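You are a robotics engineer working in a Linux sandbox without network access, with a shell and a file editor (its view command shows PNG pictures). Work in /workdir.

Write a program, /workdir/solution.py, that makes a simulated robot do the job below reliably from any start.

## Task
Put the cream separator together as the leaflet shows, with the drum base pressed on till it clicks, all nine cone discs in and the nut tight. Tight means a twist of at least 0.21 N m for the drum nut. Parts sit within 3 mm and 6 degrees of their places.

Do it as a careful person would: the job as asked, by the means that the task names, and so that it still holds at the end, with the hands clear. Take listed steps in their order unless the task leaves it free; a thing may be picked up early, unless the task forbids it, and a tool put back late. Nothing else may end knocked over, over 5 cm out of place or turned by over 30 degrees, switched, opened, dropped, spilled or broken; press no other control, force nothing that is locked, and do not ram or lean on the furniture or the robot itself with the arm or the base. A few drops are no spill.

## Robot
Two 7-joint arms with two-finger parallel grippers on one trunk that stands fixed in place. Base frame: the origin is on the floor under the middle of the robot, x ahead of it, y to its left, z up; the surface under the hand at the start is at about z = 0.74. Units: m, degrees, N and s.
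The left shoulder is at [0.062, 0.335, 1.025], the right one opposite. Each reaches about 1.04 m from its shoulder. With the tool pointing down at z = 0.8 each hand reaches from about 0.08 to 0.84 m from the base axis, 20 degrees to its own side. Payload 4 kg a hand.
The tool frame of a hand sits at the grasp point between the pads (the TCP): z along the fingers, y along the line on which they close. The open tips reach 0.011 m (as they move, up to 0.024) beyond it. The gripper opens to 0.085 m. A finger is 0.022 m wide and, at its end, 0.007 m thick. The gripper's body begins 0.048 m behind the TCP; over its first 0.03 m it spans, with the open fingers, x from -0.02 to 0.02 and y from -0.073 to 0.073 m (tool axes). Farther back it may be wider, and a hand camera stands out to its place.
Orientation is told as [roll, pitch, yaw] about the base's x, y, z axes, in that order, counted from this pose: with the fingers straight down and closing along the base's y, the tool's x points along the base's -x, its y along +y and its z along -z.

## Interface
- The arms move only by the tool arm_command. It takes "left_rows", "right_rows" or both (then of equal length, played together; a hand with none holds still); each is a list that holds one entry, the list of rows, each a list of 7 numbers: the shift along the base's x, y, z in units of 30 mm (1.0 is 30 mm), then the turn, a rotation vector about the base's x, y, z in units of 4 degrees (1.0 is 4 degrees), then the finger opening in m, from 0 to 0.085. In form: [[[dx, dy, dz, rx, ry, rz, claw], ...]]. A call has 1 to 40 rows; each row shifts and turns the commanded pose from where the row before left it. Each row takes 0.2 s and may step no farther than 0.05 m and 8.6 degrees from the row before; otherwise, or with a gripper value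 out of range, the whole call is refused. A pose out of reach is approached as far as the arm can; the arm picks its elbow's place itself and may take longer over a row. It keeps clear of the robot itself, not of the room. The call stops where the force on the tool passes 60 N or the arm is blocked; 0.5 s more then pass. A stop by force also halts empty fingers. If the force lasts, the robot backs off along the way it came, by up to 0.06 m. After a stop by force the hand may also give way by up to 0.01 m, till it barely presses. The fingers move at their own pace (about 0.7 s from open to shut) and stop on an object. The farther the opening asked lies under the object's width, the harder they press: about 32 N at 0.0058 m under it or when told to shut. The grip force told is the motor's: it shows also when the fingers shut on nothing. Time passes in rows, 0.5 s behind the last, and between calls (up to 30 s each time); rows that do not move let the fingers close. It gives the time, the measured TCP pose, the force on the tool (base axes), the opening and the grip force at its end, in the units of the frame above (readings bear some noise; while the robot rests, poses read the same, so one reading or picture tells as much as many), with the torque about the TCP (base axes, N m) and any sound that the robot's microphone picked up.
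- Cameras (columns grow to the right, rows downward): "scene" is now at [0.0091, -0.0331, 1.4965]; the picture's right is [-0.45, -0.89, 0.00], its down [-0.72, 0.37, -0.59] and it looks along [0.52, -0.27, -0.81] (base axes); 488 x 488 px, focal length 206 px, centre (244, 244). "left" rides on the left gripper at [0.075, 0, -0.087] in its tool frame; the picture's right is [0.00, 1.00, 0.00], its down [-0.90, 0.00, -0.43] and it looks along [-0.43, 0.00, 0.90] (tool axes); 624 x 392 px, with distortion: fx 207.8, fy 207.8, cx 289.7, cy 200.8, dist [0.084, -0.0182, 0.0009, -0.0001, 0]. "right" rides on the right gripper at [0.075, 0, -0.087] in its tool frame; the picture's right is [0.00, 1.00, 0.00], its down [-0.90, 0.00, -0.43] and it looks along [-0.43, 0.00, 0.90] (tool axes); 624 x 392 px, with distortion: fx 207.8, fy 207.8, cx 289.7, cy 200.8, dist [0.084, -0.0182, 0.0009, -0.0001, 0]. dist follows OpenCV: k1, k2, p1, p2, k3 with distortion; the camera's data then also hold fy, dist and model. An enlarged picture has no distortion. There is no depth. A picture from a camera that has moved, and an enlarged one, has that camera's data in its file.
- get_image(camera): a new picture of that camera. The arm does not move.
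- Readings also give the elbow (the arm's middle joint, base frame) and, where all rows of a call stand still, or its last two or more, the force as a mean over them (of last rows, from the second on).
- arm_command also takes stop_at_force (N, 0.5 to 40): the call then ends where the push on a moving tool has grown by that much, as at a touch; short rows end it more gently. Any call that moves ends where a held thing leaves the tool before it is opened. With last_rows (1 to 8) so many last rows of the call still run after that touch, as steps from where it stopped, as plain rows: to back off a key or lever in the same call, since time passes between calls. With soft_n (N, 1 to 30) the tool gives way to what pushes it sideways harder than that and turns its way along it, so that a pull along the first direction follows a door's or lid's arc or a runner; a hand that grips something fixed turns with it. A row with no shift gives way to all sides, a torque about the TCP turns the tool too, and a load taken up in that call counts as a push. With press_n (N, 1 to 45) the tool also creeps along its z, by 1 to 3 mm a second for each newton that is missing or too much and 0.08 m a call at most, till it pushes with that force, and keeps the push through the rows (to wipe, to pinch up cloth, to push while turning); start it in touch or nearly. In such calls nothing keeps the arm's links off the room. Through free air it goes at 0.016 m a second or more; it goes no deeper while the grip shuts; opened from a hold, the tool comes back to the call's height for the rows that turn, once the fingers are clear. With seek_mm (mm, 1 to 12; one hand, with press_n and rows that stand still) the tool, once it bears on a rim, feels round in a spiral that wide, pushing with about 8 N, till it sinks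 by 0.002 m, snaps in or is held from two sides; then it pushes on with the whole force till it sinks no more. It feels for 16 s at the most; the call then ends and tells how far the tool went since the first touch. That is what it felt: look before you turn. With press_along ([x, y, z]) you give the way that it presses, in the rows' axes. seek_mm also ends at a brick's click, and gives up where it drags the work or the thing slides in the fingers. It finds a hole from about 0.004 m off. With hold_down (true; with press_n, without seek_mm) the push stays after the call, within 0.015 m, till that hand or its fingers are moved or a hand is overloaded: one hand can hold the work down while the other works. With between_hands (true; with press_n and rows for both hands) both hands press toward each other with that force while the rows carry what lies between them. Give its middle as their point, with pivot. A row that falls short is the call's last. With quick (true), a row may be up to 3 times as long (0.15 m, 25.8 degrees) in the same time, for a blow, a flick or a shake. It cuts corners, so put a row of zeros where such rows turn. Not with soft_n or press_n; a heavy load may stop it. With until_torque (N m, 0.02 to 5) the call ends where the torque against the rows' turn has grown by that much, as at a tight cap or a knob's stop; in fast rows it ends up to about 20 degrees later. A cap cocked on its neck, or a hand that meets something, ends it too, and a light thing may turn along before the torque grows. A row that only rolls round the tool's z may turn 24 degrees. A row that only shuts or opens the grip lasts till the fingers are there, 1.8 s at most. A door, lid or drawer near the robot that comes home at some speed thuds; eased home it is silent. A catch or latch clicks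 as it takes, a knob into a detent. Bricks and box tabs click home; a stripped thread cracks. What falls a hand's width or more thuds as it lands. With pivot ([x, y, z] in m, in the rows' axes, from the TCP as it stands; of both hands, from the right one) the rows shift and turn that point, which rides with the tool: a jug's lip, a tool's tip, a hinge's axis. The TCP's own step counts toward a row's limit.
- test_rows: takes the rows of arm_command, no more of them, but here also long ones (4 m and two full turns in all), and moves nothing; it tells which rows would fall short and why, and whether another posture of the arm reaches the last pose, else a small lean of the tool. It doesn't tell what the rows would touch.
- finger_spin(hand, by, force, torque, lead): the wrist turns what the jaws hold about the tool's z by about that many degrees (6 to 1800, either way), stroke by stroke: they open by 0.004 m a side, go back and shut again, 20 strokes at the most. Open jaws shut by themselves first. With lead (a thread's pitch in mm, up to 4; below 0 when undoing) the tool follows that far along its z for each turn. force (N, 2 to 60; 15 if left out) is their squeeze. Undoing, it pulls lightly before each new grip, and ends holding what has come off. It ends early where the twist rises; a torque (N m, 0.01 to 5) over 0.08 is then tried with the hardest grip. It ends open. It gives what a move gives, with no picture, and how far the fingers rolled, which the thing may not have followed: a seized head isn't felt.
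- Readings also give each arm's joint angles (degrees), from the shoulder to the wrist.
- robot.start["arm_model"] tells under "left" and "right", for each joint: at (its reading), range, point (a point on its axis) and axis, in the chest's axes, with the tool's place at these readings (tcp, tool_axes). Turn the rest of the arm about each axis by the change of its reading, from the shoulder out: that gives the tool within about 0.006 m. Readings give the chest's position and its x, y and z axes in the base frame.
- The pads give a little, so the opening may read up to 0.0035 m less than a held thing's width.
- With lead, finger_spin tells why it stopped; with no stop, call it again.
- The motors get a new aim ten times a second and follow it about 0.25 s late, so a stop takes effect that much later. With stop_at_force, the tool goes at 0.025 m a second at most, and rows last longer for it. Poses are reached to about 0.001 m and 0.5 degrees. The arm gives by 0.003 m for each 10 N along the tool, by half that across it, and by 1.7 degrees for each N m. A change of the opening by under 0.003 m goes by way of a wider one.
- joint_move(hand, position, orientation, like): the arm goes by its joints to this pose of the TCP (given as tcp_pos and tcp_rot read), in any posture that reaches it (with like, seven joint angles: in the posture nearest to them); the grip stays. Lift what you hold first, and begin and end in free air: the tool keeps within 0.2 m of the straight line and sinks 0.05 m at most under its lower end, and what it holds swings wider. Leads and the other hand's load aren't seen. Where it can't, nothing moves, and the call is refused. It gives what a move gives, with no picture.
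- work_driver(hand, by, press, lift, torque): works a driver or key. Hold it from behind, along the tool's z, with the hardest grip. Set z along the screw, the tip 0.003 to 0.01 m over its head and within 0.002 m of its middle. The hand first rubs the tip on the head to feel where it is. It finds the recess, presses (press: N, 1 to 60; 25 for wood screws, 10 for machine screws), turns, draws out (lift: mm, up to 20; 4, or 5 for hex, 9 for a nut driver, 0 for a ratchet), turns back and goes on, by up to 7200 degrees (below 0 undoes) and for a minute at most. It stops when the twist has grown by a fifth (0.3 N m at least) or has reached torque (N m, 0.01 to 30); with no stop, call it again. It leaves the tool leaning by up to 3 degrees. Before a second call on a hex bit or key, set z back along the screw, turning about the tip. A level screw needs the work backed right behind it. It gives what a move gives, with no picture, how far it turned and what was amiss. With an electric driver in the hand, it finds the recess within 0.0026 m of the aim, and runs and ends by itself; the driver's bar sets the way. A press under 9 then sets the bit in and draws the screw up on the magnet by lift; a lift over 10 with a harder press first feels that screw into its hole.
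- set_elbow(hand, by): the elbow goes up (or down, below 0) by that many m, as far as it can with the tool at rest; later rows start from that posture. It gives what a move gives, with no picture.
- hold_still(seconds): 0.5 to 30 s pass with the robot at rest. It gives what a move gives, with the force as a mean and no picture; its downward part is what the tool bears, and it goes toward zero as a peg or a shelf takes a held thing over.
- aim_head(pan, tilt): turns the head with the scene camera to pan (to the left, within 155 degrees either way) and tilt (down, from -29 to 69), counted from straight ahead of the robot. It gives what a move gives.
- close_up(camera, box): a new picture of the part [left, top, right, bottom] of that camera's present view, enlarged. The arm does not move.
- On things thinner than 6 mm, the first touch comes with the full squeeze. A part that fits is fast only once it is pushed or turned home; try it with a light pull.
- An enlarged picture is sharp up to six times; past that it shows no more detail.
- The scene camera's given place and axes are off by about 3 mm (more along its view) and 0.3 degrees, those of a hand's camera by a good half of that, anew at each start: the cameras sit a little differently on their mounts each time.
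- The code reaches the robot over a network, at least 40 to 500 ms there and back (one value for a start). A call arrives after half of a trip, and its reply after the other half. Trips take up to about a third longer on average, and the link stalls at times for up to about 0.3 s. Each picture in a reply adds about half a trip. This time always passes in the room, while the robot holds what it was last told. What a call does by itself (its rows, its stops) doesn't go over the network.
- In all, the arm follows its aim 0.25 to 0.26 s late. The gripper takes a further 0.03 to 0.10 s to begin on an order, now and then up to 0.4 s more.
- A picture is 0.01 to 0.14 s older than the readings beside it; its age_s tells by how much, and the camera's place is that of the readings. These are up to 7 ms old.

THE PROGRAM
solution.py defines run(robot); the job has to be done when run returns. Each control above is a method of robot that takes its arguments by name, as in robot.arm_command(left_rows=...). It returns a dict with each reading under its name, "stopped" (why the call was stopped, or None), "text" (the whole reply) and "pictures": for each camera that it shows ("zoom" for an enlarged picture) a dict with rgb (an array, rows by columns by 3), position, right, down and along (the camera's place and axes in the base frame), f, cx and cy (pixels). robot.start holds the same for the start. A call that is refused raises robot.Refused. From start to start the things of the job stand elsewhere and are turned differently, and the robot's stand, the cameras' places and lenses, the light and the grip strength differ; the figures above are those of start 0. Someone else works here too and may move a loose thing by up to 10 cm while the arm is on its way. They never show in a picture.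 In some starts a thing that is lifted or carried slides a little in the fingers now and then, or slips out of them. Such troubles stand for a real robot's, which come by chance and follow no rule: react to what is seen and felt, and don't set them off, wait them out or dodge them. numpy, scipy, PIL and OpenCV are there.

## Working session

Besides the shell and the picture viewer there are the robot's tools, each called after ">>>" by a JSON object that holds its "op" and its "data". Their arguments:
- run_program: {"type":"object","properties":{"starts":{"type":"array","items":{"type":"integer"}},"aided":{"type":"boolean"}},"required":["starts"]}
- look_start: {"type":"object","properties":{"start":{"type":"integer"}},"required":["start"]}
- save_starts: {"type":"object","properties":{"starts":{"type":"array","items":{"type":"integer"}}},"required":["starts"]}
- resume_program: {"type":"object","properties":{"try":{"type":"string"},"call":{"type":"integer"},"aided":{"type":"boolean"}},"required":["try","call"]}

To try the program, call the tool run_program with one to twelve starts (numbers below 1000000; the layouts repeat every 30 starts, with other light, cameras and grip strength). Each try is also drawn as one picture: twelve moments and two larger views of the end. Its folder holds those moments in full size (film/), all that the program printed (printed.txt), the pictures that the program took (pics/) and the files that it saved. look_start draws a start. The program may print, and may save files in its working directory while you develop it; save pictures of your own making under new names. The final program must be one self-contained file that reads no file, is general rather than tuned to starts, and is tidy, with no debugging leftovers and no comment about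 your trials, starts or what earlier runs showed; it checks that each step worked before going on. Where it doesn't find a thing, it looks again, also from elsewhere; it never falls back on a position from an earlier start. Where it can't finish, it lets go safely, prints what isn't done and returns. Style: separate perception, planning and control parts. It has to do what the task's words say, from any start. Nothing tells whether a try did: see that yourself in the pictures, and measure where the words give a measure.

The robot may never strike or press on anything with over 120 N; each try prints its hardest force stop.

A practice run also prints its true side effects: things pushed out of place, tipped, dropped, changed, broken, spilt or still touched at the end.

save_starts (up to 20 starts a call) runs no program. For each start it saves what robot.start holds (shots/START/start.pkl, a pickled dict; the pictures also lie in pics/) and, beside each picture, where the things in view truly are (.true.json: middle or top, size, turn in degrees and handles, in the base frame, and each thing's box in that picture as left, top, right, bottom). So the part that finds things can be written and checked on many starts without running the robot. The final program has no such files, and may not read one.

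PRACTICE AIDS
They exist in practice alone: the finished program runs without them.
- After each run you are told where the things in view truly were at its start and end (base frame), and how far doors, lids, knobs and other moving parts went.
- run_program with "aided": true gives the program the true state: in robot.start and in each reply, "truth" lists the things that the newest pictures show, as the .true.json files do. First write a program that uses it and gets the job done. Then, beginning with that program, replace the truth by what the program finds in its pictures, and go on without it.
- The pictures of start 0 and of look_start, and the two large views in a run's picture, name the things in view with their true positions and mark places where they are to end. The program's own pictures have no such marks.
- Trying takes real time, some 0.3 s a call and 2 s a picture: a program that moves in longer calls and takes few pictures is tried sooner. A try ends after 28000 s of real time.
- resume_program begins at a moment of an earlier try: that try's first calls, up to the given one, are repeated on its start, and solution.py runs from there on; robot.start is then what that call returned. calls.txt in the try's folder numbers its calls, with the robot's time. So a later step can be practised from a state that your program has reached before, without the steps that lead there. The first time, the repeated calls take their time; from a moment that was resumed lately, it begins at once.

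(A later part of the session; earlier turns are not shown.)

```bash
cd /workdir/dev; sed -n 271,640p src/60_job.py
```

```text
        for arm in (self.arm, self.other(self.arm)):
            extra = 0.0 if arm is self.arm else 1.0
            if to_pass_on:
                plan = plan_rescue(arm.reach, self.other(arm).reach, part, goal, self.bench, arm.pose)
            else:
                plan = plan_grip(arm.reach, part, goal, self.bench, arm.pose, best[0] - extra if best else np.inf)
            if plan and (best is None or plan[0] + extra < best[0]):
                best = plan[0] + extra, arm, plan[1]
        return best and best[1:]

    def line_up(self, part, goal, to_pass_on=False):
        """Brings a hand over the part and measures it. Returns a grip that will do for the goal, or None."""
        for looks in range(3):
            choice = self.choose_grip(part, goal, to_pass_on)
            if choice is None:
                return None
            arm, grip = choice
            over = (part.pose @ grip.hand).shifted(HOVER * UP)
            if looks and arm is self.arm and np.abs(arm.pose.step_to(over)).max() < 22:
                break
            self.use(arm)
            arm.opening = max(grip.opening, 70.0)
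            self.travel(over)
            self.measure(part)
        return grip

    def grasp(self, arm, part, grip, way):
        """Comes in against this way and shuts the fingers on the part."""
        hand = part.pose @ grip.hand
        arm.opening = grip.opening
        arm.glide(hand.shifted((HOVER - 15) * way))
        arm.reach.shunned.append(hand)
        if arm.feel(hand.shifted(4 * grip.grounded * way), 5.0, stride=5.0) and (arm.pose.p - hand.p) @ way > 5:
            raise Setback(f'the hand met something near the {part.shape.name}')
        if grip.grounded:
            arm.settle(hand.shifted(4 * way))
            arm.feel(hand.shifted(-5 * way), 2.5, stride=1.5)
        arm.set_fingers(grip.width - 8)
        if abs(arm.width - grip.width) > 3:
            arm.set_fingers(grip.opening)
            raise Setback(f'the fingers missed the {part.shape.name}')
        arm.reach.shunned.clear()
        arm.load, arm.load_width = Thing(part.shape, arm.pose.inverse @ part.pose), arm.width

    def take(self, part, grip):
        self.grasp(self.arm, part, grip, UP)
        self.origin, self.misses = part.pose, 0
        self.bench.loose.remove(part)

    def fetch(self, part, goal):
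        """Gets the part into a hand that can bring it to the goal."""
        grip = self.line_up(part, goal)
        if grip is None:
            self.go_to_see(part.middle, (150 + part.radius) * AHEAD)
            self.measure(part)
            grip = self.line_up(part, goal)
        if grip is None and part.shape in BELTS and part.pose.tilt > 25:
            return self.turn_over(part, goal)
        if grip is None:
            part = self.lay_elsewhere(part, goal)
            grip = self.line_up(part, goal)
        if grip is None:
            raise Setback(f'no grip gets the {part.shape.name} to its seat')
        return self.take(part, grip)

    def lay_elsewhere(self, part, goal):
        """Lays the part where a grip gets it on to the goal. Returns it as it lies there."""
        bench = self.bench.without(part)
        for near, most_cost in product((part.middle, bench.stack[0].middle), (3.0, 6.0)):
            for pose in free_places(part, at_rest(part), bench, near):
                rest, moved = resting_place(part.shape, pose, bench), Thing(part.shape, pose)
                onward = (plan_grip(arm.reach, moved, goal, bench, arm.pose, most_cost) for arm in self.arms.values())
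                grip = any(onward) and self.line_up(part, rest)
                if grip:
                    self.take(part, grip)
                    return self.put_down(rest)
        raise Setback(f'there is no way to take the {part.shape.name}')

    def turn_over(self, part, goal):
        """Takes a fallen part with one hand and passes it to the other, for its seat or else for a free place."""
        places = free_places(part, at_rest(part), self.bench, self.bench.stack[0].middle)
        for onward in [goal] + [resting_place(part.shape, pose, self.bench) for pose in places[:1]]:
            grip = self.line_up(part, onward, to_pass_on=True)
            if grip:
                self.take(part, grip)
                self.misses = MOST_MISSES
                self.pass_on(onward)
                self.misses = 0
                return None if onward is goal else self.fetch(self.put_down(onward), goal)
        raise Setback(f'there is no way to turn the {part.shape.name} over')

    def pass_on(self, goal):
        giver, taker = self.arm, self.other(self.arm)
        self.rise()
        self.measure_load()
        plan = plan_handover(giver.reach, taker.reach, giver.load, giver.width, goal, self.bench)
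        if plan is None:
            raise Setback(f'the {giver.load.shape.name} cannot be passed on')
        pose, grip = plan
        taker.opening = max(grip.opening, 70.0)
        giver.swing_to(self.hand_for(pose), self.obstacles(giver))
        taker.swing_to((pose @ grip.hand).raised(WITHDRAWN), self.obstacles(taker))
        taker.glide((pose @ grip.hand).raised(HOVER))
        part = Thing(giver.load.shape, giver.load_pose)
        found = fit([taker.look(padded(part, 16))], part, Slack(3, 3, 4), giver.body[:2], tries=200)
        if not found.good:
            raise Setback(f'the {part.shape.name} is not to be seen in the other hand')
        part.pose = found.pose
        self.grasp(taker, part, grip, (part.pose @ grip.hand).axis)
        giver.let_go(giver.width + 10)
        self.use(taker)
        taker.swing_back()

    # ---- setting it down

    def hand_for(self, pose, height=0.0):
        return pose.shifted(height * UP) @ self.arm.load.pose.inverse

    def choose_pose(self, goal):
        arm = self.arm
        plan = plan_setting(arm.reach, goal, arm.load, arm.width + 8, self.bench, arm.pose)
        if plan is None:
            raise Setback(f'the {arm.load.shape.name} cannot be brought there')
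        return goal.poses[plan[1]]

    def measure_load(self, also=()):
        """Measures the load in the fingers. Returns the view, which holds these things too, or None."""
        arm = self.arm
        held = Thing(arm.load.shape, arm.load_pose)
        view = arm.look(np.concatenate([padded(thing, 8) for thing in (held, *also)]))
        grasp = arm.pose.raised(4 - tip_reach(arm.width)).p
        found = None
        for slack in (Slack(1, 1.5, 2, 2), Slack(4, 5, 9, 6)):
            other = fit([view], held, slack, self.bench.stack, grasp, 120)
            found = other if found is None or other.match > found.match + 0.05 else found
            if found.match > 0.85:
                break
        if not found.good:
            return None
        arm.load.pose = arm.pose.inverse @ found.pose
        view.hiders.append(Thing(held.shape, found.pose))
        return view

    def release_height(self, pose):
        height = lowest_release(self.hand_for(pose), (self.arm.width, self.loosened()), self.bench)
        if height is None:
            raise Setback(f'the hand has no room to let go of the {self.arm.load.shape.name}')
        return height

    def loosened(self):
        """The opening at which the load is let go."""
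        return self.arm.width + (4 if self.arm.load.shape is RING else 9)

    def lower(self, pose, goal, height):
        """Lowers the load to this height over the pose, giving way where it rubs. Returns whether it got there.

        At no height it has to be felt to bear on something.
        """
        arm = self.arm
        if not arm.feel(self.hand_for(pose, max(goal.entry + 4, height)), 4.0, stride=5.0):
            arm.settle(self.hand_for(pose, max(goal.entry + 4, height)), within=0.7)
        for force in (4.0, 6.0, 8.0):
            over = arm.load_pose.p[2] - pose.p[2] - height
            if not arm.feel(arm.aim.shifted(-(over + 6 * (height == 0)) * UP), force, stride=2.5):
                return height > 0
            if arm.load_pose.p[2] - pose.p[2] < height + 1.5:
                return True
        return False

    def release(self):
        """Opens the fingers and draws them out. Returns the part where it was let go."""
        arm = self.arm
        part = Thing(arm.load.shape, arm.load_pose)
        arm.let_go(self.loosened())
        self.bench.loose.append(part)
        self.rise()
        return part

    def put_down(self, goal):
        self.travel(self.hand_for(self.choose_pose(goal), goal.staging))
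        self.measure_load()
        pose = self.choose_pose(goal)
        self.arm.glide(self.hand_for(pose, goal.staging), stride=8.0)
        self.lower(pose, goal, self.release_height(pose))
        return self.release()

    def put_back(self):
        """Puts the load where it was taken from or, if it lay amiss there, on a free place."""
        arm, bench, part = self.arm, self.bench, Thing(self.arm.load.shape, self.origin)
        amiss = clearance(part.skin(), bench.stack) < 5 or angle_between(at_rest(part)[2], part.pose.R[2]) > 10
        elsewhere = (pose for attitude in (at_rest(part), part.pose.R)
                     for pose in free_places(part, attitude, bench, arm.pose.p))
        for pose in chain([] if amiss else [part.pose], elsewhere, [part.pose]):
            goal = resting_place(part.shape, pose, bench)
            if plan_setting(arm.reach, goal, arm.load, self.loosened(), bench, arm.pose):
                return self.put_down(goal)
        raise Setback(f'there is no place for the {part.shape.name}')


class Job(Fitter):
    """Builds up the separator."""

    def __init__(self, robot):
        super().__init__(robot)
        self.fastened = False  # whether the part in work has clicked or got tight

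    # ---- bringing a part into its seat

    def stage(self, goal):
        """Carries the load over its seat and measures both. Returns the pose that the load is to take.

        Where the load hides the seat, the hand goes aside for a look only once it has missed.
        """
        arm, guide = self.arm, goal.base
        self.travel(self.hand_for(self.choose_pose(goal), goal.staging))
        view = self.measure_load([guide])
        found = view and self.follow_stack([view], guide)
        if view and not found.good and (found.seen > 0.15 or self.misses > 1):
            self.go_to_see(guide.middle, (190 + guide.radius) * BESIDE)
            view = arm.look(padded(guide, 14))
            view.hiders.append(Thing(arm.load.shape, arm.load_pose))
            if not self.follow_stack([view], guide).good:
                self.put_back()
                self.relocate_stack()
                raise Setback('the separator was not as it had been')
            self.travel(self.hand_for(self.choose_pose(goal), goal.staging))
            view = self.measure_load()
        if view is None:
            raise Setback(f'the {arm.load.shape.name} does not sit in the fingers as it should')
        pose = self.choose_pose(goal)
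        arm.glide(self.hand_for(pose, goal.staging), stride=8.0)
        return pose

    def insert(self, goal):
        """Takes the load into its seat or, where the hand has no room for that, as near as it can, and lets go."""
        arm, shape = self.arm, self.arm.load.shape
        pose = self.stage(goal)
        height = 11.0 if shape is NUT else self.release_height(pose)
        self.link.sounds.clear()
        if not self.lower(pose, goal, height) and not (shape is DRUM and arm.load_pose.p[2] < pose.p[2] + 8):
            raise Setback(f'the {shape.name} does not go in')
        if shape is NUT:
            arm.feel(arm.aim.shifted(-4 * UP), 4.0, stride=2.0)
            return self.screw_down(goal)
        if shape is DRUM:
            self.press_home()
        elif self.measure_load():
            if shape is RING:
                arm.settle(self.hand_for(pose, height))
            if (misfit(shape, arm.load_pose.shifted(-height * UP), goal) > (2.5, 3.0, 4.0, 4.0)).any():
                raise Setback(f'the {shape.name} has shifted in the fingers')
        return self.release()

    def press_home(self):
        for force in (0.0, 12.0, 18.0):
            if force:
                self.arm.press(force)
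            if any('snap' in sound or 'click' in sound for sound in self.link.sounds):
                self.fastened = True
                return
        raise Setback('the drum base does not click')

    def screw_down(self, goal):
        """Turns the nut down till the twist rises. Returns it as it then stands."""
        arm = self.arm
        nut, grip_height = Thing(NUT, arm.load_pose), arm.load.pose.p[2]
        self.bench.loose.append(nut)
        for _ in range(5):
            self.fastened = arm.spin(1200, NUT_TORQUE, NUT_PITCH)
            nut.pose = fit([arm.look(padded(nut, 14))], nut, Slack(0.7, 4, 1.5), self.bench.stack, tries=100).pose
            if self.fastened:
                break
            arm.glide(arm.aim.shifted((nut.pose.p[2] - grip_height - arm.pose.p[2]) * UP), stride=4.0)
        self.rise()
        return nut

    def nudge(self, part, goal):
        """Coaxes a part that hangs over its seat, where the fingers cannot take it, down into it."""
        for arm in (self.arm, self.other(self.arm)):
            plan = plan_nudge(arm.reach, part, goal.poses[0])
            if plan:
                self.use(arm)
                hand, drag = plan
                arm.opening = 0.0
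                self.travel(hand.shifted((top_of(self.bench.stack) + 20 - top_of([part])) * UP))
                arm.feel(hand.shifted(5 * UP), 4.0, stride=5.0)
                if arm.feel(hand.shifted(-8 * UP), 2.5, stride=1.5):
                    arm.press(3.0, drag)
                return self.rise()
        raise Setback(f'the {part.shape.name} is out of reach')

    # ---- checking it

    def locate_on_stack(self, shape, goal):
        """The part as it lies in or near its seat, looked at from more sides where it does not seem right."""
        arm, seat = self.arm, Thing(shape, goal.poses[0])
        arm.set_fingers(WIDE_OPEN)
        near = np.linalg.norm(arm.pose.p - seat.middle) < 170
        views, best = [], None
        for view in chain([arm.look(padded(seat, 12))] if near else [],
                          self.views_round(padded(seat, 22), 170 + seat.radius, (AHEAD, TO_LEFT, TO_RIGHT))):
            views.append(view)
            best = fit(views, seat, Slack(1.2, 2.5, 2.5), self.bench.stack, tries=120)
            part = Thing(shape, best.pose)
            if best.good and (misfit(shape, part.pose, goal) < SEATED).all() and faces_so(views, part, if_hidden=False):
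                return part
        for height in (0, 10, 25, goal.entry):
            guess = Thing(shape, seat.pose.shifted(height * UP))
            other = fit(views, guess, Slack(4, 7, 9, 8), self.bench.stack, tries=200)
            best = other if other.match > best.match else best
        best = fit(views, with_heading(views, Thing(shape, best.pose)), Slack(1, 1, 1), self.bench.stack)
        sunk = (best.pose @ shape.ball[0] - seat.middle)[2] < -2
        return Thing(shape, best.pose) if best.good and not sunk else None

    def confirm(self, shape, goal):
        """Adds the part to the stack if it sits right. Where it lies amiss on the stack, it counts as loose."""
        bench = self.bench
        part = self.locate_on_stack(shape, goal)
        bench.loose = [thing for thing in bench.loose if not bench.over_stack(thing.middle)]
        if part and (misfit(shape, part.pose, goal) < SEATED).all() and (self.fastened or shape not in (DRUM, NUT)):
            bench.stack.append(Thing(shape, part.pose.upright()))
            self.fastened = False
            return True
        if part:
            bench.loose.append(part)
        self.lost_at = None if part else goal.base.middle
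        return False

    def mount(self):
        """Puts the next part on."""
        shape = self.bench.to_mount[0]
        goal = seat_for(shape, self.bench)
        if self.lost_at is not None and self.bench.over_stack(self.lost_at) and self.confirm(shape, goal):
            self.lost_at = None
            return
        if self.arm.load and self.misses >= MOST_MISSES:
            self.put_back()
        part = None if self.arm.load else self.find(shape)
        if part and shape in (RING, DISC) and (misfit(shape, part.pose, goal)[:2] < (20, 18)).all():
            self.nudge(part, goal)
        else:
            if part:
                self.fetch(part, goal)
            self.misses += 1
            self.insert(goal)
        if not self.confirm(shape, goal):
            raise Setback(f'the {shape.name} does not sit right')

    def give_up(self):
        """Lets go of any load where that does no harm, and takes the hand away."""
        with suppress(Setback):
            self.get_clear()
        if self.arm.load:
            with suppress(Setback):
                self.persist(self.put_back, tries=2)
        with suppress(Setback):
            self.park(self.arm)


def run(robot):
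    job = Job(robot)
    try:
        job.persist(job.get_ready)
        while job.bench.to_mount:
            job.persist(job.mount)
        job.persist(lambda: job.park(job.arm))
    except Setback:
        job.give_up()
    left = [shape.name for shape in job.bench.to_mount]
    print(f'Not done: {", ".join(left)}.' if left else 'The separator is put together.')
```

```bash
cd /workdir/dev; cat build.py hooks.py x2.py nonut.py lg.sh; echo ------; cat t4.py; echo -----; cat t6.py; echo ----; cat dbg.py; nproc; free -g
```

```text
import glob,sys,zlib,base64
src=''.join(open(f).read() for f in sorted(glob.glob('/workdir/dev/src/[0-9]*.py'))).rstrip()+'\n'
open('/workdir/dev/sep.py','w').write(src)
if len(sys.argv)>1:
    out=src
    if sys.argv[1]!='final':
        out+='\n\n'+open('/workdir/dev/hooks.py').read()+'_UPTO = None\n'
        for f in sys.argv[2:]:
            if f.endswith('.pkl'): out+='_STATE = %r\n'%base64.b64encode(zlib.compress(open(f,'rb').read()))
            elif f.isdigit(): out+='_UPTO = %s\n'%f
            else: out+='\n\n'+open('/workdir/dev/'+f).read()
    open('/workdir/solution.py','w').write(out)
# ---- development hooks (not part of the final program)
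import pickle as _pk, base64 as _b64, io as _io, zlib as _z, sys as _sys, traceback as _tb, time as _time, copy as _copy
np.set_printoptions(precision=1, suppress=True, linewidth=200)
_SH = {k: v for k, v in list(globals().items()) if isinstance(v, Shape)}
_LOG = open('log.txt', 'w'); _N = [0]; _FITS = []; _JOB = [None]
def _p(*a):
    _LOG.write(' '.join(map(str, a)) + '\n'); _LOG.flush()
def _ps(p): return f'({p.p[0]:.1f},{p.p[1]:.1f},{p.p[2]:.1f} t{p.tilt:.1f} h{p.heading:.1f})'
def _enc(o):
    if isinstance(o, Shape):
        for k, v in _SH.items():
            if v is o: return ('#S', k)
        return ('#B', o.name, [[list(map(float, c)) for c in b] for b in o.blocks])
    if isinstance(o, Pose): return ('#P', o.p.tolist(), o.R.tolist())
    if isinstance(o, np.ndarray): return ('#A', o.tolist(), str(o.dtype))
    if isinstance(o, np.generic): return o.item()
    if isinstance(o, (Thing, Camera, Bench, Slack, Reach)): return ('#O', type(o).__name__, _enc(o.__dict__))
    if isinstance(o, dict): return {k: _enc(v) for k, v in o.items()}
    if isinstance(o, (list, tuple)): return [_enc(v) for v in o]
    return o
def _dec(o):
    if isinstance(o, tuple):
        if o[0] == '#S': return _SH[o[1]]
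        if o[0] == '#B': return Shape(o[1], blocks=tuple((tuple(a), tuple(b)) for a, b in o[2]))
        if o[0] == '#P': return Pose(o[1], o[2])
        if o[0] == '#A': return np.array(o[1], o[2])
        x = object.__new__(globals()[o[1]]); x.__dict__.update(_dec(o[2])); return x
    if isinstance(o, dict): return {k: _dec(v) for k, v in o.items()}
    if isinstance(o, list): return [_dec(v) for v in o]
    return o
def _where():
    return '>'.join(f.name for f in _tb.extract_stack()[:-2] if not f.name.startswith(('_', '<')) and f.name not in ('run', 'play', 'call', 'go', 'main', 'view', 'close_up'))[-60:]
_call = Link.call
_CMD = {}
def _logged(self, control, **k):
    _N[0] += 1
    before = self.readings
    r = _call(self, control, **k)
    if control == 'close_up':
        z = r['pictures']['zoom']; z['n'] = _N[0]; z['hand'] = k['camera']
    o = {a: b for a, b in k.items() if not a.endswith('rows') and a != 'hand'}
    side = 'left' if 'left_rows' in k or k.get('hand') == 'left' else 'right'
    if 'left_tcp_pos' in r and control != 'close_up':
        pos = np.array(r[side + '_tcp_pos']) * 1000
        if control == 'arm_command':
            _CMD[side] = _CMD.get(side, np.array(before[side + '_tcp_pos']) * 1000) + 30 * np.array(k[side + '_rows'][0])[:, :3].sum(0)
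        off = pos - _CMD.get(side, pos)
        if r['stopped'] or 'press_n' in k or control != 'arm_command': _CMD[side] = pos
        tail = ' '.join(l for l in r['text'].split('\n') if not l.startswith(('left_', 'right_', 'time', 'chest', 'head pan', 'left joints allow', 'right joints allow')))
        tail = tail.replace("the commanded pose now lies on the row's line, as far along as the tool got", '').replace('the force on the tool changed by as much as was asked', 'TOUCH')
        _p(_N[0], f"{r['time']:.0f}s", _where()[-28:], '' if control == 'arm_command' else control, side[0], pos, np.round(r[side + '_tcp_rot']).astype(int), 'F', np.array(r[side + '_force']), f"w{r[side + '_gripper_width'] * 1000:.1f}", 'q', np.round(r[side + '_joint angles'][2:]).astype(int), o or '', tail[:400])
    return r
Link.call = _logged
_vinit = View.__init__
def _view(self, picture, camera):
    _vinit(self, picture, camera); self.n = picture.get('n'); self.raw = picture
    if self.n: _pk.dump((dict(picture), _enc(camera)), open(f'view{self.n:04d}.pkl', 'wb'))
View.__init__ = _view
_fit = fit
def fit(views, guess, slack, others=(), pivot=None, tries=60):
    f = _fit(views, guess, slack, others, pivot, tries)
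    w = _where()
    if 'search' not in w:
        s = guess.pose.step_to(f.pose)
        _p('   fit', w.split('>')[-2] if w.endswith('>fit') else w.split('>')[-1], [v.n for v in views], guess.shape.name, _ps(f.pose), 'step', s, f'm{f.match:.2f} s{f.seen:.2f}')
        _FITS.append(dict(views=[v.n for v in views], where=w, guess=_enc(guess), slack=_enc(slack), others=_enc(list(others)), pivot=_enc(pivot), tries=tries, pose=_enc(f.pose), match=f.match, hiders=[_enc(v.hiders) for v in views], cams=[_enc(v.camera) for v in views]))
    return f
def _checkpoint(job, tag):
    st = dict(bench=job.bench, arm=job.arm.side, extra={k: v for k, v in job.__dict__.items() if k not in ('link', 'arms', 'arm', 'bench', 'random')}, sounds=job.link.sounds,
              arms={s: {k: (v if k != 'lens' else {a: b for a, b in v.items() if a != 'rgb'}) for k, v in a.__dict__.items() if k != 'link'} for s, a in job.arms.items()})
    _pk.dump((_N[0], tag, _enc(st)), open(f'state{_N[0]:04d}.pkl', 'wb')); _pk.dump(_FITS, open('fits.pkl', 'wb'))
    _p('== checkpoint', _N[0], tag)
def _restore(robot, blob):
    n, tag, st = _pk.loads(_z.decompress(_b64.b64decode(blob))); st = _dec(st); _N[0] = n
    job = object.__new__(Job); job.link = Link(robot); job.arms = {}; job.bench = st['bench']; job.fastened = False; job.__dict__.update(st['extra']); job.random = np.random.default_rng(0); job.link.sounds = st.get('sounds', [])
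    if 'left_tcp_pos' not in robot.start: job.link.call('hold_still', seconds=0.5)
    for s, d in st['arms'].items():
        a = object.__new__(Arm); a.__dict__.update(d); a.reach.__dict__.setdefault('shunned', []); a.__dict__.setdefault('swung', False); a.link = job.link; a.lens['rgb'] = np.zeros((392, 624, 3), np.uint8); job.arms[s] = a
    job.arm = job.arms[st['arm']]
    return job
_mount = Job.mount
def _mount_logged(self):
    _JOB[0] = self; _checkpoint(self, self.bench.to_mount[0].name)
    _mount(self)
    t = self.bench.stack[-1]; b = self.bench.stack[0]; rel = b.pose.inverse @ t.pose
    _p('## placed', t.shape.name, _ps(rel), self.arm.side)
Job.mount = _mount_logged
_print = print
def print(*a):
    _p('!!', *a); _print(*a)
_STATE = None
def run(robot):
    try:
        if _STATE: job = _restore(robot, _STATE)
        else:
            job = Job(robot)
            job.persist(job.get_ready)
        for a in job.arms.values(): _p(a.side, np.round(a.camera.mount_error, 2).tolist())
        while job.bench.to_mount and len(job.bench.stack) - 1 < (_UPTO or 99):
            job.persist(job.mount)
        _checkpoint(job, 'end')
        job.park(job.arm)
    except Exception as e:
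        _p(_tb.format_exc()); _print('FAILED', repr(e)); _pk.dump(_FITS, open('fits.pkl', 'wb'))
_m5 = Job.mount
def _skip_nut(self):
    if self.bench.to_mount[0] is NUT:
        self.bench.fixtures += [t for t in self.bench.loose if t.shape is NUT]
        self.bench.loose = [t for t in self.bench.loose if t.shape is not NUT]
        self.bench.stack.append(Thing(NUT, self.bench.stack[1].pose.shifted(20 * UP)))
    else:
        _m5(self)
Job.mount = _skip_nut
#!/bin/bash
# lg.sh run from to : log between checkpoints, short
sed -n "/checkpoint.*$2/,/checkpoint.*$3/p" /workdir/runs/$1/log.txt | sed -E 's/ off \[[^]]*\]//; s/mount>//; s/ +/ /g; s/\[ /[/g' | cut -c1-${4:-200}
------
from dbg import *
import time
np.set_printoptions(precision=1,suppress=True,linewidth=200)
for k in ('0025','0040','0057','0162','0207','0223','0246','0276','0295','0310'):
    st=ls('015_start1',k); b=st['bench']; shape=b.to_mount[0]
    part=min([p for p in b.loose if p.shape is shape],key=lambda p:np.linalg.norm(p.pose.p-b.stack[0].pose.p))
    goal=seat_for(shape,b); best=None
    for s,a in st['arms'].items():
        r=plan_grip(a['reach'],part,goal,b,a['aim'])
        if r and (best is None or r[0]<best[0]): best=(*r,s,a)
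    c,g,s,a=best; hand=part.pose@g.hand; load=Thing(shape,g.hand.inverse); bb=b.without(part)
    i=plan_setting(a['reach'],goal,load,g.width+8,bb,hand)[1]; end=goal.poses[i].shifted(goal.staging*UP)@g.hand
    t=time.time(); legs=plan_route(a['reach'],hand,end,a['reach'].winding(end)-a['reach'].winding(hand),hand_points(g.width,load),bb.obstacles(),True)
    print(shape.name,s,round(c,2),'%.2fs'%(time.time()-t),hand.p,[l[1].p for l in legs],'release',lowest_release(goal.poses[i]@g.hand,(g.width,g.width+9),bb))
-----
from dbg import *
import time
np.set_printoptions(precision=0,suppress=True,linewidth=200)
rng=np.random.default_rng(1)
sts=[ls('019_start7',k) for k in range(21)]
for k,shape,tilts in ((7,DISC,(60,120)),(0,DRUM,(112,112)),(0,TOP_DISC,(180,120)),(0,HOOD,(90,90,180)),(12,NUT,(90,)),(0,MILK_SPOUT,(180,180)),(0,CHAMBER,(180,)),(0,FLOAT,(150,)),(0,BOWL,(180,60))):
  for tilt in tilts:
    st=ls('019_start7',k or [i for i,s in enumerate(sts) if s['bench'].to_mount[:1]==(shape,)][0]); b=st['bench']
    part=min([p for p in b.loose if p.shape is shape],key=lambda p:np.linalg.norm(p.pose.p-b.stack[0].pose.p))
    b.loose.remove(part); goal=seat_for(shape,b)
    while True:
        sp=b.stack[0].pose.p+np.r_[rng.uniform(-170,170,2),0]; sp[2]=b.level(sp)
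        pose=Pose(R=turned(pitch=tilt,yaw=rng.uniform(0,360))); pose=pose.shifted(sp-(pose@shape.skin())[:,2].min()*UP); part=Thing(shape,pose)
        if clearance(part.skin(),b.standing())>1 and clearance(part.skin(),b.ground)>-1: break
    b.loose.append(part); A=st['arms']
    for s,o in (('left','right'),('right','left')):
        t=time.time(); r=plan_rescue(A[s]['reach'],A[o]['reach'],part,goal,b,A[s]['aim']); dt=time.time()-t
        if r:
            g=r[1]; h=part.pose@g.hand; pose,g2=plan_handover(A[s]['reach'],A[o]['reach'],Thing(shape,g.hand.inverse),g.width,goal,b.without(part))
            print(shape.name,tilt,sp,s,'%.1fs'%dt,round(r[0],2),'w',g.width,'pick lean',round(h.tilt),pose.p,round((pose@g.hand).tilt),round((pose@g2.hand).tilt),'lean2',round(g2.hand.tilt))
        else: print(shape.name,tilt,sp,s,'%.1fs'%dt,None)
----
from tools import *
exec(open('/workdir/dev/hooks.py').read().split('def _where')[0].replace("_LOG = open('log.txt', 'w'); ",""))
def lv(run,n,cam=None):
    pic,c=pickle.load(open(f'/workdir/runs/{run}/view{n:04d}.pkl','rb')); return View(pic,cam or _dec(c))
def lc(run,n): return _dec(pickle.load(open(f'/workdir/runs/{run}/view{n:04d}.pkl','rb'))[1])
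def lf(run): return pickle.load(open(f'/workdir/runs/{run}/fits.pkl','rb'))
def show(run,sel,out,crop=420,cols=4):
    ims=[]
    for f in lf(run):
        if f['views'][0] in sel and len(f['views'])==1:
            v=lv(run,f['views'][0]); v.camera=_dec(f['cams'][0]); v.hiders=_dec(f['hiders'][0]); g=_dec(f['guess']); g.pose=_dec(f['pose'])
            im=overlay(v,[g],crop=crop,others=_dec(f['others'])); cv2.putText(im,f"{f['views'][0]} {g.shape.name}",(4,16),0,.5,(0,255,255),1); ims.append(im)
    while len(ims)%cols: ims.append(ims[0]*0)
    cv2.imwrite(out,np.vstack([np.hstack(ims[i:i+cols]) for i in range(0,len(ims),cols)]))
dec=_dec
def ls(run,k=-1):
    f=sorted(glob.glob(f'/workdir/runs/{run}/state*.pkl'))[k] if isinstance(k,int) else f'/workdir/runs/{run}/state{k}.pkl'
    n,tag,st=pickle.load(open(f,'rb')); st=dec(st)
    for a in st['arms'].values(): a['reach'].__dict__.setdefault('shunned',[])
    return st
2
               total        used        free      shared  buff/cache   available
Mem:               3           0           3           0           0           3
Swap:              0           0           0
```

```bash
cd /workdir/dev; python3 build.py; python3 t4.py; sed -i 's/(12,NUT,(90,)),//' t6.py; sed -i 's/((7,DISC,(60,120)),(0,DRUM,(112,112)),(0,TOP_DISC,(180,120)),(0,HOOD,(90,90,180)),/(/' t6.py; timeout 500 python3 t6.py
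```

```text
drum base right 0.06 0.13s [349.5 -91.2 828.7] [array([349.5, -91.2, 848.7]), array([ 384.5, -101.9,  848.7]), array([ 384.5, -101.9,  959.5]), array([ 513.7, -141.2,  959.5])] release 0.0
sealing ring right 1.98 0.37s [373.2 298.7 769.4] [array([373.2, 298.7, 819.4]), array([473.4, -12.6, 819.4]), array([473.4, -12.6, 930.5]), array([ 514.7, -141.1,  930.5])] release 39.0
cone disc right 0.42 0.20s [547.  126.3 771.6] [array([547. , 126.3, 811.6]), array([528.9, -22.1, 811.6]), array([528.9, -22.1, 929.6]), array([ 514.3, -141.3,  929.6])] release 28.0
cone disc left 0.48 0.23s [543.4 305.1 776.3] [array([543.4, 305.1, 816.3]), array([523.3,  -6.5, 816.3]), array([523.3,  -6.5, 929.6]), array([ 514.6, -141.2,  929.6])] release 4.0
drum hood right 0.04 0.11s [354.   29.8 833.5] [array([354. ,  29.8, 853.5]), array([432.5, -53.7, 853.5]), array([ 432.5,  -53.7, 1004.5]), array([ 514.7, -141.1, 1004.5])] release 0.0
drum nut right 0.09 0.07s [ 653.9 -127.8  770.8] [array([ 653.9, -127.8,  780.8]), array([ 633. , -129.7,  780.8]), array([ 633. , -129.7,  945.2]), array([ 513.5, -140.9,  945.2])] release 0.0
milk spout right 1.1 0.37s [ 404.5 -333.8  793.5] [array([ 404.5, -333.8,  883.5]), array([ 439.3, -226.9,  883.5]), array([ 439.3, -226.9,  964.5]), array([481.1, -98.5, 964.5])] release 0.0
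float chamber right 0.41 0.39s [ 616.9 -596.5  777.8] [array([ 616.9, -596.5,  867.8]), array([ 543.4, -272.3,  867.8]), array([ 543.4, -272.3,  954.9]), array([ 513.5, -140.6,  954.9])] release 0.0
float right 0.03 0.11s [475.4  27.3 789. ] [array([475.4,  27.3, 809. ]), array([483.2,  -8.6, 809. ]), array([483.2,  -8.6, 991.4]), array([ 512.2, -140.5,  991.4])] release 0.0
bowl right 0.06 0.15s [ 646.7 -329.9  822.9] [array([ 646.7, -329.9,  842.9]), array([ 636.3, -302.6,  842.9]), array([ 636.3, -302.6, 1027.5]), array([ 582.5, -162.5, 1027.5])] release 0.0
milk spout 180 [ 343. -137.  748.] left 1.3s 1.02 w 14.5 pick lean 0 [470. 120. 900.] 90 90 lean2 0
milk spout 180 [ 343. -137.  748.] right 1.7s 1.33 w 14.5 pick lean 0 [380.   0. 980.] 90 90 lean2 0
milk spout 180 [ 384. -115.  748.] left 1.5s 1.02 w 14.5 pick lean 0 [470. 120. 900.] 90 90 lean2 0
milk spout 180 [ 384. -115.  748.] right 1.6s 1.13 w 14.5 pick lean 0 [380.   0. 980.] 90 90 lean2 0
float chamber 180 [ 398. -366.  748.] left 0.4s None
float chamber 180 [ 398. -366.  748.] right 6.4s 1.88 w 2.9 pick lean 0 [470.   0. 980.] 91 91 lean2 10
float 150 [ 426. -391.  748.] left 2.2s 3.59 w 57.8 pick lean 22 [380. 120. 900.] 90 90 lean2 0
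float 150 [ 426. -391.  748.] right 1.6s 1.7 w 57.8 pick lean 0 [470. 120. 900.] 77 77 lean2 10
bowl 180 [ 661. -342.  748.] left 0.2s None
bowl 180 [ 661. -342.  748.] right 1.5s 1.05 w 78.6 pick lean 0 [470. 120. 980.] 90 90 lean2 0
bowl 60 [ 342. -164.  740.] left 0.4s None
bowl 60 [ 342. -164.  740.] right 0.6s None
```

```bash
cd /workdir/dev; python3 build.py dev
```

```text
(no output)
```

>>> {"op": "run_program", "data": {"starts": [8,9]}}

```text
start 8: the program ran to its end; ended at 1145 s after 411 calls; force stops 0; side effects: none; picture: runs/020_start8/film.png
truly, at the start (base frame, m): separator base middle [0.582, -0.231, 0.794], turned -88.0 degrees; sealing ring middle [0.413, 0.191, 0.759], turned -90.0 degrees; cone disc middle [0.498, 0.192, 0.771], turned -90.0 degrees; cone disc middle [0.498, 0.104, 0.771], turned -90.0 degrees; cone disc middle [0.498, 0.016, 0.771], turned -90.0 degrees; cone disc middle [0.583, 0.192, 0.771], turned -90.0 degrees; cone disc middle [0.583, 0.104, 0.771], turned -90.0 degrees; cone disc middle [0.584, 0.016, 0.771], turned -90.0 degrees; cone disc middle [0.668, 0.192, 0.771], turned -90.0 degrees; cone disc middle [0.669, 0.104, 0.771], turned -90.0 degrees; cone disc middle [0.669, 0.016, 0.771], turned -90.0 degrees; top disc middle [0.669, -0.072, 0.779], turned -90.0 degrees; drum hood middle [0.405, 0.067, 0.785], turned 71.0 degrees; milk spout middle [0.446, -0.414, 0.764], turned 66.0 degrees; cream spout middle [0.52, -0.632, 0.764], turned 91.0 degrees; float chamber middle [0.684, -0.593, 0.766], turned 17.0 degrees
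truly, at the end (base frame, m): separator base middle [0.582, -0.231, 0.794], turned -88.0 degrees; sealing ring middle [0.583, -0.23, 0.808], turned -88.0 degrees; cone disc middle [0.584, -0.231, 0.852], turned -81.0 degrees; cone disc middle [0.584, -0.23, 0.836], turned -86.0 degrees; cone disc middle [0.584, -0.231, 0.824], turned -87.0 degrees; cone disc middle [0.583, -0.231, 0.844], turned -87.0 degrees; cone disc middle [0.584, -0.231, 0.832], turned -87.0 degrees; cone disc middle [0.583, -0.231, 0.82], turned -88.0 degrees; cone disc middle [0.584, -0.23, 0.848], turned -87.0 degrees; cone disc middle [0.584, -0.231, 0.84], turned -86.0 degrees; cone disc middle [0.583, -0.231, 0.828], turned -87.0 degrees; top disc middle [0.583, -0.231, 0.864], turned -87.0 degrees; drum hood middle [0.584, -0.231, 0.846], turned 73.0 degrees; milk spout middle [0.568, -0.213, 0.859], turned -138.0 degrees; cream spout middle [0.569, -0.249, 0.885], turned -38.0 degrees; float chamber middle [0.584, -0.23, 0.913], turned 19.0 degrees
Setback: the right arm did not get there: out of reach.
Setback: the right arm did not get there: out of reach.
Setback: the right arm did not get there: out of reach.
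The separator is put together.

start 9: the program ran to its end; ended at 1077 s after 402 calls; force stops 0; side effects: none; picture: runs/020_start9/film.png
truly, at the start (base frame, m): separator base middle [0.559, -0.08, 0.794], turned -92.0 degrees; sealing ring middle [0.437, 0.324, 0.759], turned -91.0 degrees; cone disc middle [0.522, 0.323, 0.771], turned -91.0 degrees; cone disc middle [0.522, 0.235, 0.771], turned -91.0 degrees; cone disc middle [0.521, 0.147, 0.771], turned -91.0 degrees; cone disc middle [0.608, 0.323, 0.771], turned -91.0 degrees; cone disc middle [0.607, 0.235, 0.771], turned -91.0 degrees; cone disc middle [0.606, 0.147, 0.771], turned -91.0 degrees; cone disc middle [0.693, 0.322, 0.771], turned -91.0 degrees; cone disc middle [0.692, 0.234, 0.771], turned -91.0 degrees; cone disc middle [0.691, 0.146, 0.771], turned -91.0 degrees; top disc middle [0.691, 0.058, 0.779], turned -91.0 degrees; drum hood middle [0.434, 0.225, 0.785], turned 7.0 degrees; milk spout middle [0.474, -0.311, 0.764], turned 153.0 degrees; cream spout middle [0.399, -0.505, 0.766], turned 100.0 degrees; float chamber middle [0.709, -0.529, 0.765], turned -168.0 degrees
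truly, at the end (base frame, m): separator base middle [0.559, -0.08, 0.794], turned -92.0 degrees; sealing ring middle [0.561, -0.08, 0.808], turned -35.0 degrees; cone disc middle [0.56, -0.079, 0.848], turned -84.0 degrees; cone disc middle [0.56, -0.08, 0.836], turned -93.0 degrees; cone disc middle [0.56, -0.08, 0.824], turned -94.0 degrees; cone disc middle [0.56, -0.079, 0.844], turned -93.0 degrees; cone disc middle [0.56, -0.079, 0.832], turned -88.0 degrees; cone disc middle [0.56, -0.08, 0.82], turned -94.0 degrees; cone disc middle [0.56, -0.08, 0.852], turned -93.0 degrees; cone disc middle [0.561, -0.08, 0.84], turned -94.0 degrees; cone disc middle [0.56, -0.08, 0.828], turned -94.0 degrees; top disc middle [0.56, -0.08, 0.864], turned -93.0 degrees; drum hood middle [0.56, -0.08, 0.846], turned 4.0 degrees; milk spout middle [0.546, -0.06, 0.859], turned -143.0 degrees; cream spout middle [0.544, -0.096, 0.885], turned -43.0 degrees; float chamber middle [0.56, -0.078, 0.913], turned -171.0 degrees
Setback: the fingers missed the plug.
Setback: the plug is not where it was.
The separator is put together.
```

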